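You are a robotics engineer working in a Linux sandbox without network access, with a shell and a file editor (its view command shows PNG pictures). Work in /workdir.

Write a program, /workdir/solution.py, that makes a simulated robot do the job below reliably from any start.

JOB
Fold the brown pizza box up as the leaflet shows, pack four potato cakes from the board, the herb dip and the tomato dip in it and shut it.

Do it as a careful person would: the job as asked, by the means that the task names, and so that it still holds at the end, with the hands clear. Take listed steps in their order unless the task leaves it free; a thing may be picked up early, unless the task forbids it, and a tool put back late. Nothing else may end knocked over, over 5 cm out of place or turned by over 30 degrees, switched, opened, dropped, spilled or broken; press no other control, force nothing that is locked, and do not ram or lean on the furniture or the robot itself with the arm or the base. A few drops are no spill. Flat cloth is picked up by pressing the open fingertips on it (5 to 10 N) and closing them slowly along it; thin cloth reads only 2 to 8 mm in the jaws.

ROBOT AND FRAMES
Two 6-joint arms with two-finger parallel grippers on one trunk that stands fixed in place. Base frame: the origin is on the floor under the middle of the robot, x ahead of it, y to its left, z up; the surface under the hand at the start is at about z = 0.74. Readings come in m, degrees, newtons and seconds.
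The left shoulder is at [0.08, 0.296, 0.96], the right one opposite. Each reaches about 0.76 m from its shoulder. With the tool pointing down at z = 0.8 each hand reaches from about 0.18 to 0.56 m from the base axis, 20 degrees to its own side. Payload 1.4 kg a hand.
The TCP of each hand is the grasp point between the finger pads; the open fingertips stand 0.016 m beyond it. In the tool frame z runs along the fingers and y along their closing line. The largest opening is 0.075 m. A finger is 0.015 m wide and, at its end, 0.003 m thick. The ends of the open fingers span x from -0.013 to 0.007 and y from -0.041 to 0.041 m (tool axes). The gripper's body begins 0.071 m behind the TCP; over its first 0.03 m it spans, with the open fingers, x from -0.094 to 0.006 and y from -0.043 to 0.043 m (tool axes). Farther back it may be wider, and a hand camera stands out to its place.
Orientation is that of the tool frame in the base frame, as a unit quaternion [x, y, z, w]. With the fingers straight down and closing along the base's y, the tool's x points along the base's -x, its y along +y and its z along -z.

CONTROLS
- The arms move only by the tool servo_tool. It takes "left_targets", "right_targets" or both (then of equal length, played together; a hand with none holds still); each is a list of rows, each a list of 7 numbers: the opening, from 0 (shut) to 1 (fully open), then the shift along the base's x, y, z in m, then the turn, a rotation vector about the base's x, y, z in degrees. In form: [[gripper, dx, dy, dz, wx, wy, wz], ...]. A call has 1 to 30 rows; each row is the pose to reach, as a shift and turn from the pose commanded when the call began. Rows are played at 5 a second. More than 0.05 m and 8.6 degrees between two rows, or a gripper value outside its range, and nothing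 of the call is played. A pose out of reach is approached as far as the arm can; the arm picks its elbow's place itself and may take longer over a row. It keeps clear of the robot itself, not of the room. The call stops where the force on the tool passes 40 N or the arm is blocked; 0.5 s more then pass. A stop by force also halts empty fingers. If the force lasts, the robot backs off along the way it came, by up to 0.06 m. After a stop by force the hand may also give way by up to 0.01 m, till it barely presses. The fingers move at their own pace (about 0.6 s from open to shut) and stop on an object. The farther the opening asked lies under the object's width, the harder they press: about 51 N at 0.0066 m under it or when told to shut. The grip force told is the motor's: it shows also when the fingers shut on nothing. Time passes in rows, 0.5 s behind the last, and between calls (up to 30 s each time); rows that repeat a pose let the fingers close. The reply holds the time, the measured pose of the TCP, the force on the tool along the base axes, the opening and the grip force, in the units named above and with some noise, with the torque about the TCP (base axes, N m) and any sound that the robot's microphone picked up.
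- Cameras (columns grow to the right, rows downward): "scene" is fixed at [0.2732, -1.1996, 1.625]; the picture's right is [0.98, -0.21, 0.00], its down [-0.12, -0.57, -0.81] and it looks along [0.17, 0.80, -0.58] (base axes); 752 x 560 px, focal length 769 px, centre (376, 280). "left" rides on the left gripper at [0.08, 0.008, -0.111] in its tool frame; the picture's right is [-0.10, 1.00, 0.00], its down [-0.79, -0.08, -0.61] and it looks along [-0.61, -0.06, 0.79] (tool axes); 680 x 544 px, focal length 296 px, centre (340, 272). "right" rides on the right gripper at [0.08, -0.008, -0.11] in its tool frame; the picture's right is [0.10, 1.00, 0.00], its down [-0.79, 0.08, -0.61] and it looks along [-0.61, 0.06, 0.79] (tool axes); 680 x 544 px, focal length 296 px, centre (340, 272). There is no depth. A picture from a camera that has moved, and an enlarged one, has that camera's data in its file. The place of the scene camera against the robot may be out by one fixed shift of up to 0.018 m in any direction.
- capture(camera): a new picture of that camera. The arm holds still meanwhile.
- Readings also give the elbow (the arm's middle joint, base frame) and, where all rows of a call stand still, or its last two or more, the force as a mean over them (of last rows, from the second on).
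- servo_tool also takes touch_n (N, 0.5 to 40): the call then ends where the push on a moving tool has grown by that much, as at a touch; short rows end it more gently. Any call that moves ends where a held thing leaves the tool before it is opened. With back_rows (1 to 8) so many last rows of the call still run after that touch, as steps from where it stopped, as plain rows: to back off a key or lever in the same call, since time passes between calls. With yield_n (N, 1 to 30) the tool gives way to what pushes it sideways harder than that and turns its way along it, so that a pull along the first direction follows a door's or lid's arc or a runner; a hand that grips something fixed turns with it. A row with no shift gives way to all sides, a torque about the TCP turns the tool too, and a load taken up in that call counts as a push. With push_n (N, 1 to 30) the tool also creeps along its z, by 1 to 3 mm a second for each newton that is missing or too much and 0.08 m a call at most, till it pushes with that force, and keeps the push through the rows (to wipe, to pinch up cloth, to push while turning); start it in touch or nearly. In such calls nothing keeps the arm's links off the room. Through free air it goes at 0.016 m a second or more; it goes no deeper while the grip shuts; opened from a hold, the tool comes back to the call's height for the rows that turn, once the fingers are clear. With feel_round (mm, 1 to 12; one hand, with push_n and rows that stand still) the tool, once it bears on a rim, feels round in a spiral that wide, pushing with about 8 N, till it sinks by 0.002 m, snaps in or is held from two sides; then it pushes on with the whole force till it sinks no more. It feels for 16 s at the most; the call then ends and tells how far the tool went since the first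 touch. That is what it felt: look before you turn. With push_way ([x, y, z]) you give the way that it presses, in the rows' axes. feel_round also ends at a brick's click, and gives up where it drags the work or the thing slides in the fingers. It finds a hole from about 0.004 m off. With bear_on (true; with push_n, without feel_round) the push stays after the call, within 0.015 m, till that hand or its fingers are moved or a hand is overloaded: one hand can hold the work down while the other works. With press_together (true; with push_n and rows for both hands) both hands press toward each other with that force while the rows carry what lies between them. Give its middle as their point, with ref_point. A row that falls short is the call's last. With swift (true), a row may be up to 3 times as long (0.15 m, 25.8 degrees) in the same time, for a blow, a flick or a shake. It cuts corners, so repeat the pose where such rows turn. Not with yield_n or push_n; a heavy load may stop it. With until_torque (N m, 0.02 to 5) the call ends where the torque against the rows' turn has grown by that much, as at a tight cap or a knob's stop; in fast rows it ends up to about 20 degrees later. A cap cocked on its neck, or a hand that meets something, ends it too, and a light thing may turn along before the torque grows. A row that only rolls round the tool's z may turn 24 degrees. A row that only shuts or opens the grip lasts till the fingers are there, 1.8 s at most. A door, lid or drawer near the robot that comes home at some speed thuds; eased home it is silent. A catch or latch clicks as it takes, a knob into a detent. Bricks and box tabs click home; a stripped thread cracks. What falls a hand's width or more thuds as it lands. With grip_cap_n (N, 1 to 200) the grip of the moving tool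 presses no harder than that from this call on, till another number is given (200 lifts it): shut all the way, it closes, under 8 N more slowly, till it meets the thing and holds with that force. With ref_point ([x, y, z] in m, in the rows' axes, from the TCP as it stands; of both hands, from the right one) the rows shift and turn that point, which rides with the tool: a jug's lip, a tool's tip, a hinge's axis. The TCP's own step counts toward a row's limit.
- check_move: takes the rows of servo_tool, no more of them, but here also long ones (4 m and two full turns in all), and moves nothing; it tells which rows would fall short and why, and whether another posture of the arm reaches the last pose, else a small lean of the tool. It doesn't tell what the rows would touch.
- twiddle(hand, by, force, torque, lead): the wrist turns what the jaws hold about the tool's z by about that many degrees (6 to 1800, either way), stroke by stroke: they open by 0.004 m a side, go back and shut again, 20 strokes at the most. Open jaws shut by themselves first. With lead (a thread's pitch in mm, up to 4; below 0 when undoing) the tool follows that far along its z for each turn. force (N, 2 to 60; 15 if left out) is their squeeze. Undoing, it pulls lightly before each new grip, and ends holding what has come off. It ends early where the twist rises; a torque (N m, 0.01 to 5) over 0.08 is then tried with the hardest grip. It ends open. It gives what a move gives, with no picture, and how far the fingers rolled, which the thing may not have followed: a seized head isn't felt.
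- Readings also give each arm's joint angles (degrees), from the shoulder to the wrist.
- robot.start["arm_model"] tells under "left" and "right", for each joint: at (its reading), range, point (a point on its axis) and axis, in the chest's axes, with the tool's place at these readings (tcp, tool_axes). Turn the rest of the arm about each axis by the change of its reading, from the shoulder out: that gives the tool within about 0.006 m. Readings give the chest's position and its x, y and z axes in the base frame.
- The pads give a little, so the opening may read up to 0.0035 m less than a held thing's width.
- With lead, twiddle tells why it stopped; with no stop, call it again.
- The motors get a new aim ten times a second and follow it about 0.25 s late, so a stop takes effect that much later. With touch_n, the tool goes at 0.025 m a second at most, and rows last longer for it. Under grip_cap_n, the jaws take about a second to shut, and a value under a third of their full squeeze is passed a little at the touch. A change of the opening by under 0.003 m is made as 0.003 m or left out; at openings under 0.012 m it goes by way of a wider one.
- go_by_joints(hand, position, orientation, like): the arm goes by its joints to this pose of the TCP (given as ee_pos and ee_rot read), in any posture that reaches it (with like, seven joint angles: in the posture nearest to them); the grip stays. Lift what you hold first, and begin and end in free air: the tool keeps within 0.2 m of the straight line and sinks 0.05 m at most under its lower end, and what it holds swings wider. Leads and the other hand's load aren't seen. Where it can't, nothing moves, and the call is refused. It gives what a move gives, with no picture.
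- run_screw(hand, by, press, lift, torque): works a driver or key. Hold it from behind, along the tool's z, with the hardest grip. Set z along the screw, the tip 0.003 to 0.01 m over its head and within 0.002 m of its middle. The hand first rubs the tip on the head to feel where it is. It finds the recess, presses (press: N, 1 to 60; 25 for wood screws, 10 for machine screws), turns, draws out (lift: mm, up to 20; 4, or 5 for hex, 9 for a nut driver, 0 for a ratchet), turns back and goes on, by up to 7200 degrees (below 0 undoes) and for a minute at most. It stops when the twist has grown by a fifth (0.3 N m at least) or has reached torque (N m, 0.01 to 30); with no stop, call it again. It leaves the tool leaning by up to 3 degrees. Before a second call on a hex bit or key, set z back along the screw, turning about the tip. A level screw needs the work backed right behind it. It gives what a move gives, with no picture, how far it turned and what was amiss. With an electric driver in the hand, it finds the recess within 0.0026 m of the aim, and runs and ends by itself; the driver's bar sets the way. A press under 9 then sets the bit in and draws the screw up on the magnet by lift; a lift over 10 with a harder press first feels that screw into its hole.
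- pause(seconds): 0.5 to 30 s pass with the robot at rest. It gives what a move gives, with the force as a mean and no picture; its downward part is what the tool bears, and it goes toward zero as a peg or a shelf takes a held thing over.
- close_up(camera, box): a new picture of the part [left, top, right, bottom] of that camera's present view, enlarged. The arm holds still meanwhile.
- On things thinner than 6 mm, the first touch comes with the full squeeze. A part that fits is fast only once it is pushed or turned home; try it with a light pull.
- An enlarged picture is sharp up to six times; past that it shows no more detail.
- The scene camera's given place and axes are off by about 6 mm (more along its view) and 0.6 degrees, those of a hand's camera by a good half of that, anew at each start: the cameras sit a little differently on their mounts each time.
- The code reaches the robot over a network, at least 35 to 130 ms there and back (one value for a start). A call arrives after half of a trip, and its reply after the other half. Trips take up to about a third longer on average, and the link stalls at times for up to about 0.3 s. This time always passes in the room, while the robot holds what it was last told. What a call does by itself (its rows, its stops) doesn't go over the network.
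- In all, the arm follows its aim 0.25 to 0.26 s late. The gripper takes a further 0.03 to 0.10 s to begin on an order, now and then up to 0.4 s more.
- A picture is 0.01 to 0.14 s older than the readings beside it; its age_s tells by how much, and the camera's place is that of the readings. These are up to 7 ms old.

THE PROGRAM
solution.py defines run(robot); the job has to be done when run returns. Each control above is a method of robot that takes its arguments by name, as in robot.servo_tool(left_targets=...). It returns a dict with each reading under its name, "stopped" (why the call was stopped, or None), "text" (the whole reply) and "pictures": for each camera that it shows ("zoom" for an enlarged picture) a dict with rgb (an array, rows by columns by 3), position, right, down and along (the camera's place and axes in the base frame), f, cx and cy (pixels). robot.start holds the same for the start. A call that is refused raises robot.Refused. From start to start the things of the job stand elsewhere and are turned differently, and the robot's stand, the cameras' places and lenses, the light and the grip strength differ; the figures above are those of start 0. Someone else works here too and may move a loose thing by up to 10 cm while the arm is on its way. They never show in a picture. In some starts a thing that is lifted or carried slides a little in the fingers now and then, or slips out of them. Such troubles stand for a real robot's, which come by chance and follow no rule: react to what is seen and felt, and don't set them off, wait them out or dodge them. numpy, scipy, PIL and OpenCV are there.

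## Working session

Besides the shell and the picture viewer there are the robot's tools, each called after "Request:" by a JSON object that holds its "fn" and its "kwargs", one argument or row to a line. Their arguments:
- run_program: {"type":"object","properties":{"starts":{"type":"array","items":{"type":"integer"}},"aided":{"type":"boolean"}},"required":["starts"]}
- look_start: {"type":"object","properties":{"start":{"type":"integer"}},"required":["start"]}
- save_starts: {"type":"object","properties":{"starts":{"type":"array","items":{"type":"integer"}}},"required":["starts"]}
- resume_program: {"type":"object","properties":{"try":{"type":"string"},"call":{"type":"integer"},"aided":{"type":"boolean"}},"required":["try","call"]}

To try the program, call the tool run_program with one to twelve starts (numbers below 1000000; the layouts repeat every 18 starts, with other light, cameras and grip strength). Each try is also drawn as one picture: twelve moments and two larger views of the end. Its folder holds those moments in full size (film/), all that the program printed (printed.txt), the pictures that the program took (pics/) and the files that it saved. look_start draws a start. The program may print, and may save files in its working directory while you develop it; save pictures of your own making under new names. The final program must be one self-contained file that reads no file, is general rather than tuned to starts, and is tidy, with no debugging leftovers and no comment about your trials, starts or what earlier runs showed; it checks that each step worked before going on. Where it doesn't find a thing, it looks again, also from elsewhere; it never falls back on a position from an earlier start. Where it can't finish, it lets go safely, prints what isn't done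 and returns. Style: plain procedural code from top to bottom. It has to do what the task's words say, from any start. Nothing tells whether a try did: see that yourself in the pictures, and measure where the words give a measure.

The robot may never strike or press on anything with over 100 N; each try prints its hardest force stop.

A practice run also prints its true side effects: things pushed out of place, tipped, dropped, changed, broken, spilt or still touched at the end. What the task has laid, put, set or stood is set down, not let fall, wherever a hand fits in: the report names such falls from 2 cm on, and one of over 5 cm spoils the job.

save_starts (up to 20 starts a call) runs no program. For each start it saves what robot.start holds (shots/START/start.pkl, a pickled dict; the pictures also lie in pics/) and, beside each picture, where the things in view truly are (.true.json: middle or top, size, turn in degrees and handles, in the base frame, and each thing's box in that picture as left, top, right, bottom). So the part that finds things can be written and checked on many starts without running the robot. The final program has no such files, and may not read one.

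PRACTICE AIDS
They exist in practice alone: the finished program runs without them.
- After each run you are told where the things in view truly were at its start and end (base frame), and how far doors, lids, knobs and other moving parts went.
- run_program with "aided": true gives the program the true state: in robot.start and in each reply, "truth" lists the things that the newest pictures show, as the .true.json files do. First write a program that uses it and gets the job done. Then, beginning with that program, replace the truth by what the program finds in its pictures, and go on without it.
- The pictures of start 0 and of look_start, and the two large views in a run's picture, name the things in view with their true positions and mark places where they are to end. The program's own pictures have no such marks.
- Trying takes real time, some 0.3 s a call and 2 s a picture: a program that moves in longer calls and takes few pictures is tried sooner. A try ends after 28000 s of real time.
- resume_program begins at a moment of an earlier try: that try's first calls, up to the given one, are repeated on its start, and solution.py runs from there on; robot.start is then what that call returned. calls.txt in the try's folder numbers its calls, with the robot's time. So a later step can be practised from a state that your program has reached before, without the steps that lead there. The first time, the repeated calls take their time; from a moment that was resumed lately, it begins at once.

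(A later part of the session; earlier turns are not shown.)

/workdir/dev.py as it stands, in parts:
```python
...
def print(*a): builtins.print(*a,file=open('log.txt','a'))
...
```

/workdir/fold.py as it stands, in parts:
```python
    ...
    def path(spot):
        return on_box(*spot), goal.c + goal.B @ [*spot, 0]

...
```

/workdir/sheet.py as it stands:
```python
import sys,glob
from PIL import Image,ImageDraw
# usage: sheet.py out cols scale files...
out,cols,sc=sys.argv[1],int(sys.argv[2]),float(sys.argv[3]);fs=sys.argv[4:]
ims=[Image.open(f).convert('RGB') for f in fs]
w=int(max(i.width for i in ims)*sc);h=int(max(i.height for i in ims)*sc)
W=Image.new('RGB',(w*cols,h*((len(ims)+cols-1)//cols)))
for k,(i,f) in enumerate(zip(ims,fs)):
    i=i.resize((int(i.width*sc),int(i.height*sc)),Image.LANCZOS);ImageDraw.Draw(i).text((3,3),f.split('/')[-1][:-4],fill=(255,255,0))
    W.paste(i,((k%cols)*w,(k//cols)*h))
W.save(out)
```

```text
truly, at the start (base frame, m): brown pizza box middle [0.483, -0.223, 0.741], turned 167.0 degrees; potato cake middle [0.544, 0.108, 0.758], turned -79.0 degrees; brown pizza box inside top [0.483, -0.225, 0.743], turned 167.0 degrees; potato cake middle [0.525, 0.192, 0.758], turned -9.0 degrees; potato cake middle [0.438, 0.176, 0.758], turned 131.0 degrees; potato cake middle [0.458, 0.092, 0.758], turned 61.0 degrees; herb dip middle [0.369, 0.074, 0.761], turned 101.0 degrees; tomato dip middle [0.352, 0.158, 0.761], turned 101.0 degrees; brown pizza box right front ear middle [0.393, -0.072, 0.741], turned to -0.0 degrees (shut 90.0, open 0.0); brown pizza box right side middle [0.364, -0.196, 0.741], turned to 0.0 degrees (shut 90.0, open 0.0); board middle [0.447, 0.133, 0.744], turned 101.0 degrees; brown pizza box front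 wall middle [0.511, -0.099, 0.741], turned to -0.0 degrees (shut 90.0, open 0.0); brown pizza box wall top middle [0.518, -0.071, 0.741], turned to -0.0 degrees (shut 90.0, open 0.0); brown pizza box right back ear middle [0.336, -0.32, 0.741], turned to 0.0 degrees (shut 90.0, open 0.0); brown pizza box inner wall middle [0.524, -0.043, 0.741], turned to 0.0 degrees (shut 90.0, open 0.0); brown pizza box back wall middle [0.455, -0.348, 0.741], turned to -0.0 degrees (shut 90.0, open 0.0)
truly, at the end (base frame, m): board middle [0.447, 0.133, 0.744], turned 101.0 degrees; brown pizza box wall top middle [0.399, 0.0, 0.793], turned to 78.3 degrees (shut 90.0, open 0.0); brown pizza box back wall middle [0.413, -0.201, 0.767], turned to 87.6 degrees (shut 90.0, open 0.0); brown pizza box front wall middle [0.399, 0.003, 0.767], turned to 89.6 degrees (shut 90.0, open 0.0); brown pizza box inner wall middle [0.4, -0.004, 0.769], turned to 101.1 degrees (shut 90.0, open 0.0)
truly, parts that move: brown pizza box right front ear turns from 90 (shut) to 0 (open) degrees: -0 at the start, -1 to 162.7 on the way, 89.6 at the end; brown pizza box right side turns from 90 (shut) to 0 (open) degrees: 0 at the start, 0 to 128.9 on the way, 89.9 at the end; brown pizza box front wall turns from 90 (shut) to 0 (open) degrees: -0 at the start, -1.7 to 92.1 on the way, 89.6 at the end; brown pizza box wall top turns from 90 (shut) to 0 (open) degrees: -0 at the start, -0 to 81.2 on the way, 78.3 at the end; brown pizza box right back ear turns from 90 (shut) to 0 (open) degrees: 0 at the start, -1 to 162.2 on the way, 89.5 at the end; brown pizza box inner wall turns from 90 (shut) to 0 (open) degrees: 0 at the start, -1.3 to 121.6 on the way, 101.1 at the end; brown pizza box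 back wall turns from 90 (shut) to 0 (open) degrees: -0 at the start, -0.6 to 90.5 on the way, 87.6 at the end; brown pizza box right lid wing turns from 90 (shut) to 0 (open) degrees: 0 at the start, 0 to 123 on the way, 90.1 at the end
Hitch in lift_stroke: stopped in row 1 (right hand): the force on the tool passed its limit at 40 N (the readings are from after the stop); the commanded pose is now the measured one
Hitch in lift_stroke: stopped in row 12 (right hand): the force on the tool passed its limit at 40 N (the readings are from after the stop); the commanded pose is now the measured one
Hitch in transfer: the cake is not where it was
The box is folded, packed and shut.

start 139: the program ran to its end; ended at 1980 s after 1410 calls; force stops 3, the hardest at 40 N; side effects: none; picture: runs/158_start139/film.png
truly, at the start (base frame, m): brown pizza box middle [0.512, -0.174, 0.741], turned 177.0 degrees; potato cake middle [0.431, 0.198, 0.758], turned 97.0 degrees; brown pizza box inside top [0.512, -0.176, 0.743], turned 177.0 degrees; potato cake middle [0.517, 0.208, 0.758], turned -123.0 degrees; potato cake middle [0.531, 0.123, 0.758], turned -53.0 degrees; potato cake middle [0.444, 0.113, 0.758], turned 167.0 degrees; herb dip middle [0.607, 0.221, 0.761], turned -83.0 degrees; tomato dip middle [0.618, 0.136, 0.761], turned -83.0 degrees; brown pizza box right side middle [0.39, -0.167, 0.741], turned to 0.0 degrees (shut 90.0, open 0.0); brown pizza box right front ear middle [0.398, -0.04, 0.741], turned to -0.0 degrees (shut 90.0, open 0.0); brown pizza box right back ear middle [0.383, -0.293, 0.741], turned to 0.0 degrees (shut 90.0, open 0.0); brown pizza box front wall middle [0.52, -0.047, 0.741], turned to -0.0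 degrees (shut 90.0, open 0.0); brown pizza box wall top middle [0.521, -0.018, 0.741], turned to -0.0 degrees (shut 90.0, open 0.0); brown pizza box inner wall middle [0.523, 0.01, 0.741], turned to 0.0 degrees (shut 90.0, open 0.0); brown pizza box back wall middle [0.504, -0.301, 0.741], turned to -0.0 degrees (shut 90.0, open 0.0); brown pizza box right lid wing middle [0.385, -0.42, 0.741], turned to 0.0 degrees (shut 90.0, open 0.0)
truly, at the end (base frame, m): board middle [0.525, 0.167, 0.744], turned -83.0 degrees; brown pizza box wall top middle [0.39, 0.03, 0.793], turned to 78.8 degrees (shut 90.0, open 0.0); brown pizza box front wall middle [0.39, 0.034, 0.767], turned to 89.6 degrees (shut 90.0, open 0.0); brown pizza box inner wall middle [0.391, 0.027, 0.769], turned to 100.4 degrees (shut 90.0, open 0.0); brown pizza box back wall middle [0.409, -0.17, 0.767], turned to 87.6 degrees (shut 90.0, open 0.0)
truly, parts that move: brown pizza box right side turns from 90 (shut) to 0 (open) degrees: 0 at the start, 0 to 112.8 on the way, 90.2 at the end; brown pizza box right front ear turns from 90 (shut) to 0 (open) degrees: -0 at the start, -0.7 to 163.3 on the way, 89.6 at the end; brown pizza box right back ear turns from 90 (shut) to 0 (open) degrees: 0 at the start, -0.7 to 162.6 on the way, 89.5 at the end; brown pizza box front wall turns from 90 (shut) to 0 (open) degrees: -0 at the start, -0.3 to 91.8 on the way, 89.6 at the end; brown pizza box wall top turns from 90 (shut) to 0 (open) degrees: -0 at the start, -0.9 to 81.9 on the way, 78.8 at the end; brown pizza box inner wall turns from 90 (shut) to 0 (open) degrees: 0 at the start, -0.5 to 122.2 on the way, 100.4 at the end; brown pizza box back wall turns from 90 (shut) to 0 (open) degrees: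 -0 at the start, -0.5 to 90.5 on the way, 87.6 at the end; brown pizza box right lid wing turns from 90 (shut) to 0 (open) degrees: 0 at the start, 0 to 126.3 on the way, 89.7 at the end
Hitch in lift_stroke: stopped in row 12 (right hand): the force on the tool passed its limit at 40 N (the readings are from after the stop); the commanded pose is now the measured one
Hitch in turn_over: stopped in row 5 (right hand): the force on the tool passed its limit at 40 N (the readings are from after the stop); the commanded pose is now the measured one
Hitch in lift_stroke: stopped in row 14 (right hand): the force on the tool passed its limit at 40 N (the readings are from after the stop); the commanded pose is now the measured one
The box is folded, packed and shut.

start 140: the program ran to its end; ended at 1891 s after 1314 calls; force stops 0; side effects: none; picture: runs/158_start140/film.png
truly, at the start (base frame, m): brown pizza box middle [0.469, -0.301, 0.741], turned 172.0 degrees; potato cake middle [0.533, 0.119, 0.758], turned 144.0 degrees; brown pizza box inside top [0.469, -0.303, 0.743], turned 172.0 degrees; potato cake middle [0.448, 0.109, 0.758], turned -146.0 degrees; potato cake middle [0.528, 0.205, 0.758], turned 4.0 degrees; potato cake middle [0.442, 0.197, 0.758], turned 74.0 degrees; herb dip middle [0.541, 0.028, 0.761], turned -176.0 degrees; tomato dip middle [0.455, 0.021, 0.761], turned -176.0 degrees; brown pizza box right front ear middle [0.365, -0.159, 0.741], turned to -0.0 degrees (shut 90.0, open 0.0); brown pizza box inner wall middle [0.494, -0.118, 0.741], turned to 0.0 degrees (shut 90.0, open 0.0); brown pizza box wall top middle [0.49, -0.147, 0.741], turned to -0.0 degrees (shut 90.0, open 0.0); brown pizza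 box front wall middle [0.486, -0.175, 0.741], turned to -0.0 degrees (shut 90.0, open 0.0); brown pizza box right side middle [0.348, -0.285, 0.741], turned to 0.0 degrees (shut 90.0, open 0.0); board middle [0.491, 0.112, 0.744], turned -176.0 degrees; brown pizza box left front ear middle [0.607, -0.191, 0.741], turned to -0.0 degrees (shut 90.0, open 0.0); brown pizza box right back ear middle [0.332, -0.411, 0.741], turned to 0.0 degrees (shut 90.0, open 0.0)
truly, at the end (base frame, m): board middle [0.492, 0.126, 0.744], turned -177.0 degrees; brown pizza box back wall middle [0.357, -0.228, 0.767], turned to 88.0 degrees (shut 90.0, open 0.0); brown pizza box wall top middle [0.343, -0.028, 0.793], turned to 80.0 degrees (shut 90.0, open 0.0); brown pizza box front wall middle [0.342, -0.024, 0.767], turned to 89.5 degrees (shut 90.0, open 0.0); brown pizza box inner wall middle [0.343, -0.031, 0.769], turned to 99.0 degrees (shut 90.0, open 0.0); brown pizza box right lid wing middle [0.259, -0.136, 0.769], turned to 90.7 degrees (shut 90.0, open 0.0)
truly, parts that move: brown pizza box right front ear turns from 90 (shut) to 0 (open) degrees: -0 at the start, -1.1 to 162.8 on the way, 89.6 at the end; brown pizza box inner wall turns from 90 (shut) to 0 (open) degrees: 0 at the start, -1.1 to 122.3 on the way, 99 at the end; brown pizza box wall top turns from 90 (shut) to 0 (open) degrees: -0 at the start, -0 to 82.7 on the way, 80 at the end; brown pizza box front wall turns from 90 (shut) to 0 (open) degrees: -0 at the start, -0.9 to 90.6 on the way, 89.5 at the end; brown pizza box right side turns from 90 (shut) to 0 (open) degrees: 0 at the start, 0 to 129 on the way, 90.7 at the end; brown pizza box left front ear turns from 90 (shut) to 0 (open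) degrees: -0 at the start, -27.9 to 152 on the way, 89.6 at the end; brown pizza box right back ear turns from 90 (shut) to 0 (open) degrees: 0 at the start, -1.1 to 161.9 on the way, 89.5 at the end; brown pizza box right lid wing turns from 90 (shut) to 0 (open) degrees: 0 at the start, 0 to 128 on the way, 90.7 at the end
The box is folded, packed and shut.

start 141: the program ran to its end; ended at 2003 s after 1422 calls; force stops 1, the hardest at 40 N; side effects: none; picture: runs/158_start141/film.png
truly, at the start (base frame, m): brown pizza box middle [0.441, -0.233, 0.741], turned 154.0 degrees; potato cake middle [0.496, 0.167, 0.758], turned -61.0 degrees; brown pizza box inside top [0.441, -0.234, 0.743], turned 154.0 degrees; potato cake middle [0.453, 0.241, 0.758], turned 9.0 degrees; potato cake middle [0.419, 0.125, 0.758], turned 79.0 degrees; potato cake middle [0.375, 0.199, 0.758], turned 149.0 degrees; herb dip middle [0.34, 0.081, 0.761], turned 119.0 degrees; tomato dip middle [0.298, 0.156, 0.761], turned 119.0 degrees; brown pizza box right front ear middle [0.389, -0.064, 0.741], turned to -0.0 degrees (shut 90.0, open 0.0); brown pizza box right side middle [0.332, -0.178, 0.741], turned to 0.0 degrees (shut 90.0, open 0.0); board middle [0.396, 0.161, 0.744], turned 119.0 degrees; brown pizza box right back ear middle [0.276, -0.292, 0.741], turned to 0.0 degrees (shut 90.0, open 0.0); brown pizza box front wall middle [0.498, -0.119, 0.741], turned to -0.0 degrees (shut 90.0, open 0.0); brown pizza box wall top middle [0.511, -0.093, 0.741], turned to -0.0 degrees (shut 90.0, open 0.0); brown pizza box inner wall middle [0.524, -0.067, 0.741], turned to 0.0 degrees (shut 90.0, open 0.0); brown pizza box back wall middle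 [0.385, -0.347, 0.741], turned to -0.0 degrees (shut 90.0, open 0.0)
truly, at the end (base frame, m): brown pizza box middle [0.396, -0.12, 0.741], turned -178.0 degrees; potato cake middle [0.361, -0.176, 0.753], turned 96.0 degrees; brown pizza box inside top [0.397, -0.122, 0.743], turned -178.0 degrees; potato cake middle [0.352, -0.106, 0.753], turned -56.0 degrees; potato cake middle [0.424, -0.054, 0.753], turned 31.0 degrees; potato cake middle [0.354, -0.057, 0.753], turned -113.0 degrees; herb dip middle [0.428, -0.103, 0.756], turned 85.0 degrees; tomato dip middle [0.436, -0.174, 0.756], turned 95.0 degrees; brown pizza box lid flap middle [0.406, -0.445, 0.871], turned to 51.1 degrees (shut 90.0, open 0.0); brown pizza box right lid wing middle [0.311, -0.351, 0.828], turned to 90.5 degrees (shut 90.0, open 0.0); brown pizza box lid middle [0.403, -0.354, 0.808], turned to -2.0 degrees (shut 90.0, open 0.0); board middle [0.396, 0.161, 0.744], turned 119.0 degrees; brown pizza box left lid wing middle [0.494, -0.345, 0.827], turned to 93.1 degrees (shut 90.0, open 0.0); brown pizza box right back ear middle [0.328, -0.222, 0.77], turned to 87.2 degrees (shut 90.0, open 0.0); brown pizza box wall top middle [0.392, 0.027, 0.768], turned to 52.4 degrees (shut 90.0, open 0.0); brown pizza box inner wall middle [0.393, 0.007, 0.786], turned to 65.5 degrees (shut 90.0, open 0.0)
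truly, parts that move: brown pizza box right front ear turns from 90 (shut) to 0 (open) degrees: -0 at the start, -1.4 to 163.8 on the way, 88.9 at the end; brown pizza box right side turns from 90 (shut) to 0 (open) degrees: 0 at the start, 0 to 126.7 on the way, 82.6 at the end; brown pizza box right back ear turns from 90 (shut) to 0 (open) degrees: 0 at the start, -1.3 to 161.4 on the way, 87.2 at the end; brown pizza box front wall turns from 90 (shut) to 0 (open) degrees: -0 at the start, -0.2 to 90.8 on the way, 27.3 at the end; brown pizza box wall top turns from 90 (shut) to 0 (open) degrees: -0 at the start, -0 to 97.2 on the way, 52.4 at the end; brown pizza box inner wall turns from 90 (shut) to 0 (open) degrees: 0 at the start, -0.5 to 110.8 on the way, 65.5 at the end; brown pizza box back wall turns from 90 (shut) to 0 (open) degrees: -0 at the start, -0.7 to 90.5 on the way, 28 at the end; brown pizza box lid flap turns from 90 (shut) to 0 (open) degrees: 0 at the start, -0.1 to 103.7 on the way, 51.1 at the end
Hitch in roll_front: stopped in row 2 (right hand): the force on the tool passed its limit at 40 N (the readings are from after the stop); the commanded pose is now the measured one
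Hitch in close_lid: the front wall is not between the fingers
Hitch in close_lid: the front wall is not between the fingers
Hitch in close_lid: the front wall is not between the fingers
Hitch in close_lid: the front wall is not between the fingers
Hitch in close_lid: the front wall is not between the fingers
Not done: shutting the box (the lid does not stay shut).

start 142: the program ran to its end; ended at 1918 s after 1337 calls; force stops 1, the hardest at 40 N; side effects: none; picture: runs/158_start142/film.png
truly, at the start (base frame, m): brown pizza box middle [0.386, -0.291, 0.741], turned 171.0 degrees; potato cake middle [0.356, 0.113, 0.758], turned -140.0 degrees; brown pizza box inside top [0.386, -0.293, 0.743], turned 171.0 degrees; potato cake middle [0.271, 0.13, 0.758], turned 80.0 degrees; potato cake middle [0.344, 0.028, 0.758], turned -70.0 degrees; potato cake middle [0.257, 0.045, 0.758], turned 150.0 degrees; herb dip middle [0.446, 0.098, 0.761], turned -100.0 degrees; tomato dip middle [0.43, 0.013, 0.761], turned -100.0 degrees; board middle [0.352, 0.072, 0.744], turned -100.0 degrees; brown pizza box right front ear middle [0.284, -0.147, 0.741], turned to -0.0 degrees (shut 90.0, open 0.0); brown pizza box front wall middle [0.405, -0.165, 0.741], turned to -0.0 degrees (shut 90.0, open 0.0); brown pizza box right side middle [0.265, -0.273, 0.741], turned to 0.0 degrees (shut 90.0, open 0.0); brown pizza box wall top middle [0.409, -0.137, 0.741], turned to -0.0 degrees (shut 90.0, open 0.0); brown pizza box inner wall middle [0.414, -0.109, 0.741], turned to 0.0 degrees (shut 90.0, open 0.0); brown pizza box left front ear middle [0.526, -0.183, 0.741], turned to -0.0 degrees (shut 90.0, open 0.0); brown pizza box left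 side middle [0.507, -0.309, 0.741], turned to 0.0 degrees (shut 90.0, open 0.0)
truly, at the end (base frame, m): board middle [0.351, 0.082, 0.744], turned -97.0 degrees; brown pizza box back wall middle [0.336, -0.228, 0.767], turned to 88.1 degrees (shut 90.0, open 0.0); brown pizza box wall top middle [0.322, -0.028, 0.793], turned to 80.8 degrees (shut 90.0, open 0.0); brown pizza box front wall middle [0.322, -0.025, 0.767], turned to 89.5 degrees (shut 90.0, open 0.0); brown pizza box inner wall middle [0.323, -0.032, 0.769], turned to 98.3 degrees (shut 90.0, open 0.0); brown pizza box lid middle [0.329, -0.133, 0.789], turned to 93.8 degrees (shut 90.0, open 0.0); brown pizza box right side middle [0.233, -0.133, 0.767], turned to 89.8 degrees (shut 90.0, open 0.0)
truly, parts that move: brown pizza box right front ear turns from 90 (shut) to 0 (open) degrees: -0 at the start, -1 to 162.5 on the way, 89.6 at the end; brown pizza box front wall turns from 90 (shut) to 0 (open) degrees: -0 at the start, -0.6 to 90.6 on the way, 89.5 at the end; brown pizza box right side turns from 90 (shut) to 0 (open) degrees: 0 at the start, 0 to 127.9 on the way, 89.8 at the end; brown pizza box wall top turns from 90 (shut) to 0 (open) degrees: -0 at the start, -0.8 to 84.1 on the way, 80.8 at the end; brown pizza box inner wall turns from 90 (shut) to 0 (open) degrees: 0 at the start, 0 to 125.7 on the way, 98.3 at the end; brown pizza box left front ear turns from 90 (shut) to 0 (open) degrees: -0 at the start, -24.1 to 158.5 on the way, 89.6 at the end; brown pizza box left side turns from 90 (shut) to 0 (open) degrees: 0 at the start, 0 to 146.3 on the way, 89.6 at the end; brown pizza box right back ear turns from 90 (shut) to 0 (open) degrees: 0 at the start, -1.2 to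 162.5 on the way, 89.5 at the end
Hitch in lift_stroke: stopped in row 17 (right hand): the force on the tool passed its limit at 40 N (the readings are from after the stop); the commanded pose is now the measured one
The box is folded, packed and shut.
```

```bash
cd /workdir && cp solution.py old/final_v2.py; cat front.py; ls runs/158_start141 runs/158_start141/pics | head -12; head -5 runs/158_start141/calls.txt | cut -c1-200
```

```text
# ---------------------------------------------------------------- the front wall

FRONT = ['front wall', 'wall top', 'inner wall']
# Stages of the roll: the front wall's angle, the inner wall's angle to it, how far out on it the fingertip bears,
# the hand's tilt and the jaws' spare width.
ROLL = [(64, 30, .035, 50, .03), (78, 40, .032, 52, .025), (82, 60, .037, 52, .01), (84, 72, .037, 44, .006),
        (85, 84, .033, 36, .005), (85, 96, .032, 28, .004), (86, 108, .032, 20, .004), (87, 120, .035, 12, .004),
        (88, 132, .039, 6, .004), (89, 146, .04, 2, .003), (90, 160, .039, 0, .002)]


def hold_down(h, spot, press):
    R = easier(h, spot, hand_turn(W.box.B[:, 1] * (1 if h == 'left' else -1), 1, 0, 22))
    reach_over(h, spot, R, .002, height=.1)
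    move(h, way(spot + UP * .015, R, 0), way(n=1), way(spot + UP * .003, n=2), way(push=-press * UP, n=4))


def front_pose(point, tilt, w=0, push=(0, 0), x=.055, slant=22):
    """The left hand with its inner fingertip at this point (outward, up) from the front crease."""
    out = -W.box.B[:, 1]
    return way(on_box(x, -.1015 - point[0], HALF + point[1]), hand_turn(out, 1, slant, -tilt), w / .075,
               push[0] * out + push[1] * UP, ref=tip(w / .075, -1), step=.012)


def along_and_off(angle):
    """Directions (outward, up) along a panel that is raised so far, and away from its outer face."""
    a = np.radians(angle)
    return np.array([np.cos(a), np.sin(a)]), np.array([np.sin(a), -np.cos(a)])


def roll_pose(wall, curl, reach, tilt, spare, gap=0, press=0):
    """The left hand with its inner fingertip on the inner wall, or a gap off it, and the outer one behind the front wall."""
    (front, behind), (top, _), (inner, off) = map(along_and_off, wall + np.array([0, np.interp(curl, (0, 125, 180), (0, 22, 60)), curl]))
    point = .051 * front + .0069 * top + reach * inner + off * (HALF + .003 * max(0, np.cos(np.radians(tilt - wall - curl))))
    w = np.clip((HALF - point @ behind) / np.sin(np.radians(wall + tilt)) + spare, 0, .068)
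    return front_pose(point + gap * off, tilt, w, press * (inner * .7 * (115 < curl < 150) - off))


def scoop_front():
    """While the right hand holds the box down, the left lifts the front wall by the inner wall, then gets under it and stands it up."""
    def pose(angle, press):
        along, off = along_and_off(angle)
        return front_pose(.04 * along + .004 * off, 45, push=-press * off)

    start, curl = front_pose((.122, .01), 42), W.box.angle['wall top'] + W.box.angle['inner wall']
    hold_down('right', on_box(.035, .025), 15)
    reach_over('left', start.at, start.R, 0, start.ref, .08)
    move('left', start, way(n=2), front_pose((.09, .012), 42, push=(-1, .5)), grip_cap_n=40)
    if W.box.angle['front wall'] < 15:
        for wall in (12, 25, 38, 50):
            move('left', roll_pose(wall, max(48, curl + 18), .025, 45, -.1, press=3.5), way(n=1))
            rp(f'lift{wall} e{sq((W.box.B.T@(true_pose("left")[0]-W.arm["left"].p)*1000).round().astype(int))}', 'left')  #DEV
            trim('left', .6)
        trim('left', 0)
        move('left', roll_pose(25, curl, .03, 45, -.1), front_pose((.1, .03), 42), front_pose((.085, .006), 42))
    move('left', front_pose((.065, .005), 43, push=(-.5, 0)), way(n=1), front_pose((.04, .006), 45, push=(-1, 0)), way(n=1))
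    rp('under', 'left')  #DEV
    if (fingertip('left') - on_box(0, -.1015)) @ W.box.B[:, 1] < -.049:
        raise Hitch('the fingers did not get under the front wall')
    for angle in (30, 50, 68, 80, 87, 87):
        move('left', pose(angle, 4), way(n=1))
        rp(f'scoop{angle} e{sq((W.box.B.T@(true_pose("left")[0]-W.arm["left"].p)*1000).round().astype(int))}', 'left')  #DEV
        trim('left', .6)
    trim('left', 0)
    move('left', pose(65, 1), pose(45, 0), front_pose((.06, .03), 45), front_pose((.085, .05), 45), front_pose((.11, .11), 45))


def stand_front(wall):
    """Push the front wall upright with the outer finger, so that an inner wall that is curled already passes over the ears."""
    def pose(angle, gap=0, back=0, press=0):
        tilt = np.interp(angle, (55, 85), (50, 40))
        (along, off), (across, behind) = along_and_off(angle), along_and_off(180 - tilt)
        return front_pose(.036 * along + (.002 + gap) * off + .075 * across + back * behind, tilt, .075, -press * off)

    start = pose(wall, .008, .05)
    reach_over('left', start.at, start.R, .075, start.ref, .04)
    move('left', start, way(n=2), pose(wall, .006), grip_cap_n=40)
    for angle in (65, 76, 85):
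        move('left', pose(angle, press=3), way(n=1))
        rp(f'stand{angle}', 'left')  #DEV
        trim('left', .6)


def roll_front():
    """The left hand rolls the inner wall over the ears and pinches it to the front wall; the right holds the box, then presses the rim."""
    wall, curl = W.box.angle['front wall'], min(88, W.box.angle['wall top'] + W.box.angle['inner wall'])
    stages = [(w, max(c, curl + 4), *rest) for w, c, *rest in ROLL if (c > 90 if curl > 65 else w > min(wall, 80))]
    hold_down('right', on_box(.035, .025), 15)
    if curl > 65:
        stand_front(wall)
    else:
        start = roll_pose(wall, curl, .036, 50, .04, .018)
        reach_over('left', start.at, start.R, start.g * .075, start.ref, .06)
        move('left', start, way(n=2), grip_cap_n=40)
    for stage in stages:
        move('left', roll_pose(*stage, press=np.clip(1.5 + (stage[1] - curl) / 14, 0, 6)), way(n=1))
        if stage[1]>60: rp(f'roll{stage[:2]} e{sq((W.box.B.T@(true_pose("left")[0]-W.arm["left"].p)*1000).round().astype(int))}', 'left')  #DEV
        if stage[1] < 150:
            trim('left', .6)
    trim('left', 0)
    move('left', front_pose((-.003, .021), 0, 0, (0, -3)), way(n=16), grip_cap_n=35)
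    rp('pinch', 'left')  #DEV
    if not .005 < width('left') < .02:
        raise Hitch('the inner wall is caught')
    find_rim(-.075)
    press_rim(-.075)


def find_rim(x):
    """Bring the right hand over the pinched wall and find its rim anew, as the box has given way a little."""
    h, inward = 'right', W.box.B[:, 1]
    R = max((tool(lean(-inward, 18), roll * W.box.B[:, 0]) for roll in (1, -1)), key=lambda R: R[:, 0] @ inward)
    move(h, way(push=0 * UP, n=3), way(W.arm[h].p + UP * .07))
    travel(h, on_box(x, -.085, .105), R, 0)
    pinched = reshaped(W.box, {**dict.fromkeys(NAMES[1:7], 88), **dict(zip(FRONT, (90, 60, 120)))})
    found = fit([develop(take_view(h))], pinched, [.001, .003], np.r_[.008, .008, 3, [1.5] * 14], (20, 10, 5, 2.5))
    W.box = reshaped(found.box, W.box.angle)
    seen(found, ())  #DEV


def press_rim(x):
    """The right hand presses the tabs on the floor; the left, closing, slides them over their slots and, opening, lets them sink in."""
    h, clicks, spot = 'right', W.clicks, on_box(x, -.096, .058)
    move(h, way(spot + UP * .015), way(n=2))
    for press in (23, 26, 28, 30):
        move('left', way(g=.015 / .075, n=4))
        rp('opened', 'left')  #DEV
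        move(h, way(spot, n=2), way(push=-5 * UP, n=2), way(push=-press * UP, n=3), way(n=2))
        rp('p15', h)  #DEV
        move('left', way(g=0, n=8), grip_cap_n=35)
        rp('closed', 'left')  #DEV
        with suppress(Hitch):
            move(h, way(push=-(press + 3) * UP, n=2), way(n=1))
        rp('more', h)  #DEV
        move('left', way(g=.015 / .075, n=6))
        rp('opened', 'left')  #DEV
        move(h, way(push=0 * UP, n=5), way(spot + UP * .008))
        rp('off', h)  #DEV
        if W.clicks > clicks:
            break
    make_way()
    move('left', way(g=1, n=6))


def raise_front(x, y):
    for attempt in range(6):
        if W.box.angle['front wall'] > 34 - 2 * attempt:
            return
        place_box(x, y, -.1)
        try_to(scoop_front)
        W.box.angle['front wall'] = 45
        park('left')
        observe(-.13, FRONT[::2])
    raise Failed('the front wall does not stay up')


def latch_front(x, y):
    """Roll the inner wall in till the front wall stands by itself, which it does only with the tabs in their slots."""
    for attempt in range(7):
        if W.box.angle['front wall'] > 82:
            W.box.angle.update({**dict.fromkeys(NAMES[1:7], 89), **dict(zip(FRONT, (90, 80, 100)))})
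            W.latched = True
            return
        place_box(x, y, -.1, .01)
        clicks = W.clicks
        try_to(roll_front)
        W.box.angle.update(zip(FRONT, (90, 80, 100) if W.clicks > clicks else (50, 25, 70)))
        park('left')
        observe(-.1, FRONT[:1] if W.clicks > clicks else FRONT)
    raise Failed('the front wall does not click home')
runs/158_start141:
calls.txt
film
film.png
pics
printed.txt
solution.py

runs/158_start141/pics:
000_left.json
000_left.png
000_right.json
1 0.1 s check_move
2 2.2 s servo_tool
3 2.3 s check_move
4 6.7 s servo_tool
5 6.8 s capture
```

View /workdir/runs/158_start141/film.png

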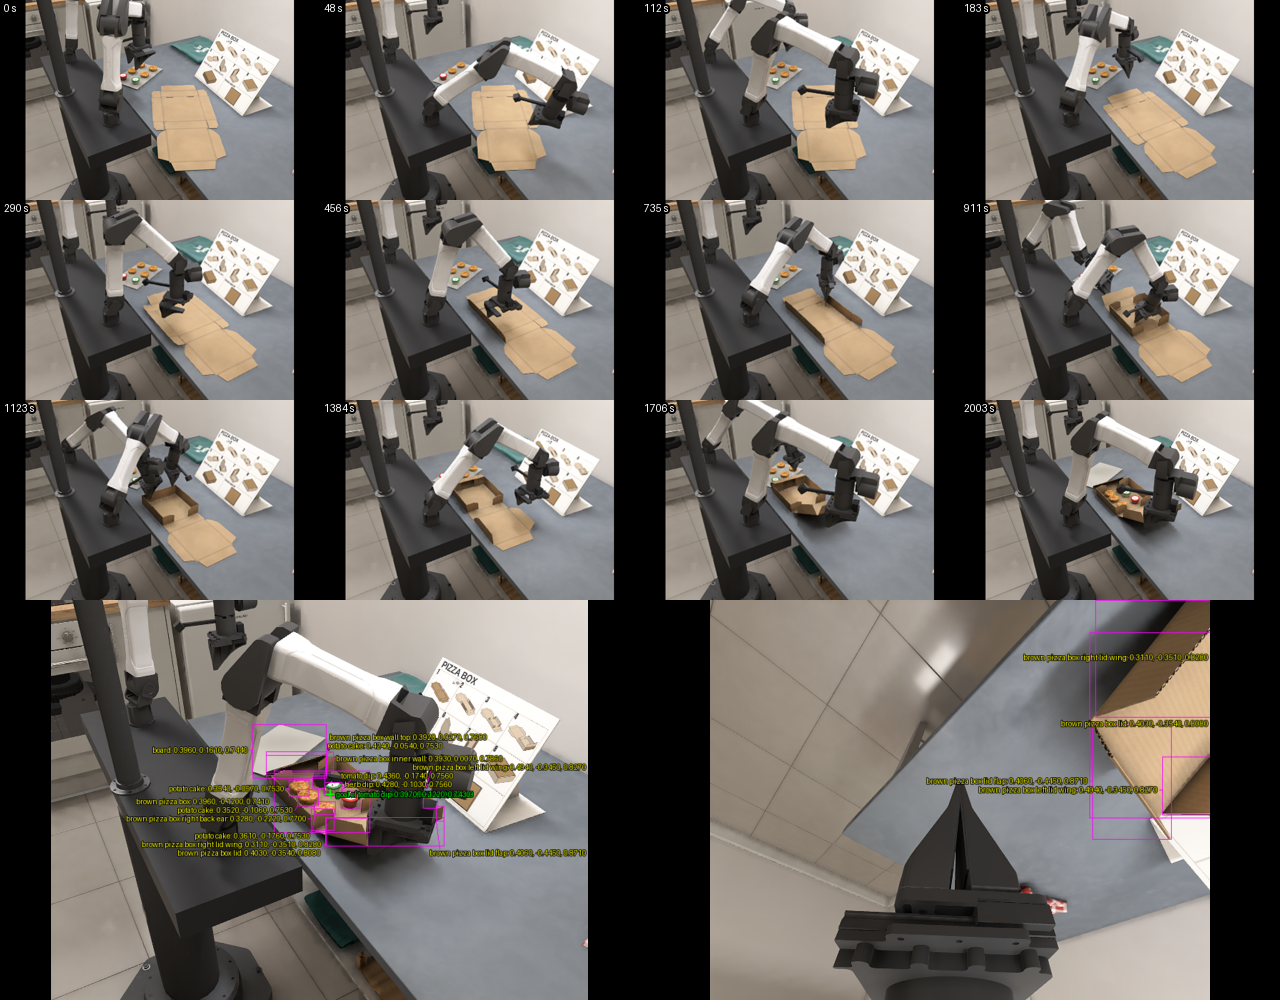

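```bash
cd /workdir && awk '$2>1040 && $2<1240 && $4!="check_move"' runs/158_start141/calls.txt | awk '{printf "%s:%s:%s ",$1,int($2),substr($4,1,3)}'; echo; ls runs/158_start141/pics | grep png | awk -F_ '{printf "%s ",$0}' | tr ' ' '\n' | sed -n '70,175p' | tr '\n' ' '; cat lid.py | sed -n '60,128p'
```

```text
694:1040:ser 696:1043:ser 698:1044:ser 700:1046:ser 702:1048:ser 704:1049:ser 706:1052:ser 708:1055:ser 710:1056:ser 712:1058:ser 714:1060:ser 716:1061:ser 718:1063:ser 720:1065:ser 722:1067:ser 724:1071:ser 726:1073:ser 727:1073:cap 729:1077:ser 730:1077:cap 732:1081:ser 734:1083:ser 736:1088:ser 738:1091:ser 740:1092:ser 742:1093:ser 744:1094:ser 746:1096:ser 748:1097:ser 750:1099:ser 752:1100:ser 754:1101:ser 756:1102:ser 758:1106:ser 760:1109:ser 762:1112:ser 763:1112:cap 765:1114:ser 767:1116:ser 769:1118:ser 771:1121:ser 773:1122:ser 775:1124:ser 777:1126:ser 779:1128:ser 781:1130:ser 783:1132:ser 785:1133:ser 787:1134:ser 789:1136:ser 791:1138:ser 793:1139:ser 794:1140:go_ 796:1144:ser 797:1145:go_ 799:1147:ser 800:1147:cap 802:1152:ser 803:1152:cap 805:1157:ser 807:1161:ser 809:1164:ser 811:1166:ser 813:1171:ser 814:1171:cap 816:1175:ser 817:1175:cap 819:1178:ser 821:1183:ser 823:1187:ser 825:1190:ser 827:1192:ser 829:1194:ser 830:1194:cap 832:1199:ser 833:1199:cap 835:1203:ser 837:1208:ser 839:1212:ser 841:1216:ser 843:1217:ser 845:1219:ser 846:1220:cap 848:1224:ser 849:1224:cap 851:1228:ser 853:1233:ser 855:1237:ser 
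1307_left.png 1311_left.png 1314_left.png 1335_left.png 1340_left.png 1343_left.png 1364_left.png 1369_left.png 1372_left.png 1393_left.png 1397_left.png 1400_left.png 1404_left.png 1407_left.png 1418_left.png 1421_left.png 1434_left.png 1437_left.png 143_right.png 1450_left.png 1453_left.png 1466_left.png 1469_left.png 147_right.png 1483_left.png 1486_left.png 159_right.png 162_right.png 177_right.png 181_right.png 195_right.png 198_right.png 215_right.png 218_right.png 235_right.png 238_right.png 250_right.png 253_right.png 269_right.png 272_right.png 289_right.png 292_right.png 303_right.png 307_right.png 329_right.png 332_right.png 354_right.png 358_right.png 371_right.png 375_right.png 391_right.png 394_right.png 407_right.png 411_right.png 426_right.png 430_right.png 443_right.png 446_right.png 462_right.png 465_right.png 479_right.png 482_right.png 498_right.png 501_right.png 517_right.png 520_right.png 533_right.png 536_right.png 550_right.png 553_right.png 569_right.png 572_right.png 583_right.png 586_right.png 600_right.png 603_right.png 614_right.png 617_right.png 659_right.png 662_right.png 676_right.png 679_right.png 716_right.png 781_right.png 784_right.png 817_right.png 855_right.png 858_right.png 869_right.png 872_right.png 886_right.png 889_right.png 902_right.png 905_right.png 918_right.png 922_right.png 935_right.png 938_right.png 957_right.png 960_right.png 972_right.png 975_right.png 988_right.png 991_right.png 

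def raise_lid(x, y):
    for attempt in range(3):
        place_box(x, y, .1, .008)
        try_to(lift_lid)
        observe(0, ['lid'], 'left')
        if W.box.angle['back wall'] > 20:
            return park('right')
    raise Failed('the back wall does not stay up')


def fork(y, z, tilt, w, ahead=0, up=0):
    """The left hand astride the front wall, its inner fingertip at this place of the box's middle plane."""
    slant = np.clip((radius('left', on_box(0, -.08)) - .44) / .004, 0, 25)
    return front_pose((-.1015 - y, z - HALF), tilt, w, (-ahead, up), 0, slant)


def pinch_front():
    """Take the front wall in the left hand, and set the box back by as much as shutting it will push it towards the board."""
    move('left', fork(-.078, .034, 0, .04), way(n=1), way(g=0, n=5), grip_cap_n=35)
    rp('pinch', 'left')  #DEV
    if not .006 < width('left') < .02:
        raise Hitch('the front wall is not between the fingers')
    a, before = W.arm['left'], fingertip('left')
    move('left', way(a.p + a.R @ tip() + W.box.B[:, 1] * .022, step=.006), way(n=2))
    W.box.c = W.box.c + (fingertip('left') - before) * [1, 1, 0]


def close_lid():
    """The right hand brings the lid down; the left steadies the front wall, then leads the flap in behind it like a shoehorn."""
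    half_shut = W.box.angle['lid'] > 25
    start = fork(-.15, .11, 30, .04) if half_shut else fork(-.078, .11, 0, .04)
    reach_over('left', start.at, start.R, .04, start.ref, .01)
    move('left', start, way(n=2))
    if half_shut:
        move('left', fork(-.103, .075, 45, .04))
    else:
        pinch_front()
    get_behind_lid()
    sweep((.15, .1, 55, 2), (.1, .11, 55, 2), (.068, .105, 50, 2, 1))
    move('left', *[fork(-.083, .037, 0, .03), fork(-.083, .044, 30, .035)] * (not half_shut), fork(-.083, .047, 55, .04), way(n=1))
    rp('fork', 'left')  #DEV
    sweep((.035, .103, 40, 1, 1), (0, .094, 30, 0, 1))
    move('left', fork(-.085, .045, 42, .035, 1), way(n=1), fork(-.087, .043, 30, .035, 1), way(n=1), fork(-.0885, .042, 20, .035, 1), way(n=1))
    rp('steep', 'left')  #DEV
    sweep((-.02, .094, 30, 0, 4), (-.02, .085, 30, 0, 7), (-.02, .075, 30, 0, 10))
    move('left', fork(-.103, .075, 20, .035, -1, 2), fork(-.15, .11, 30, .035))
    press_lid()


def press_lid():
    start = behind_lid(-.02, .075, 25)
    reach_over('right', start.at, start.R, 0, height=.06)
    sweep(*[(-.02, .056, 25, 0, 10)] * 6)
    sweep((-.02, .056, 25), (-.02, .08, 25), (.05, .14, 35), (.2, .15, 35))


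def shut_lid():
    closed = 0
    for attempt in range(5):
        if closed > 165:
            park('left')
        try_to(press_lid if closed > 165 else close_lid)
        observe(-.16, ['lid'], 'left')
        closed = W.box.angle['back wall'] + W.box.angle['lid']
        if closed > 175:
            return
    raise Failed('the lid does not stay shut')
```

```bash
cd /workdir && cat > capmap.py <<'P'
import sys,glob,os,re
d=sys.argv[1]
caps=[(int(l.split()[0]),float(l.split()[1])) for l in open(d+'/calls.txt') if l.split()[3] in('capture','close_up')]
pics=sorted([p for p in glob.glob(d+'/pics/*.png') if not os.path.basename(p).startswith('000')],key=lambda p:int(os.path.basename(p).split('_')[0]))
assert len(caps)==len(pics),(len(caps),len(pics))
lo,hi=int(sys.argv[2]),int(sys.argv[3])
print(' '.join(p for (n,t),p in zip(caps,pics) if lo<=n<=hi))
print([(n,int(t)) for n,t in caps if lo<=n<=hi],file=sys.stderr)
P
python sheet.py /tmp/a.png 3 .62 $(python capmap.py runs/158_start141 760 835 | cut -d' ' -f1-6)
```

```text
[(763, 1112), (800, 1147), (803, 1152), (814, 1171), (817, 1175), (830, 1194), (833, 1199)]
```

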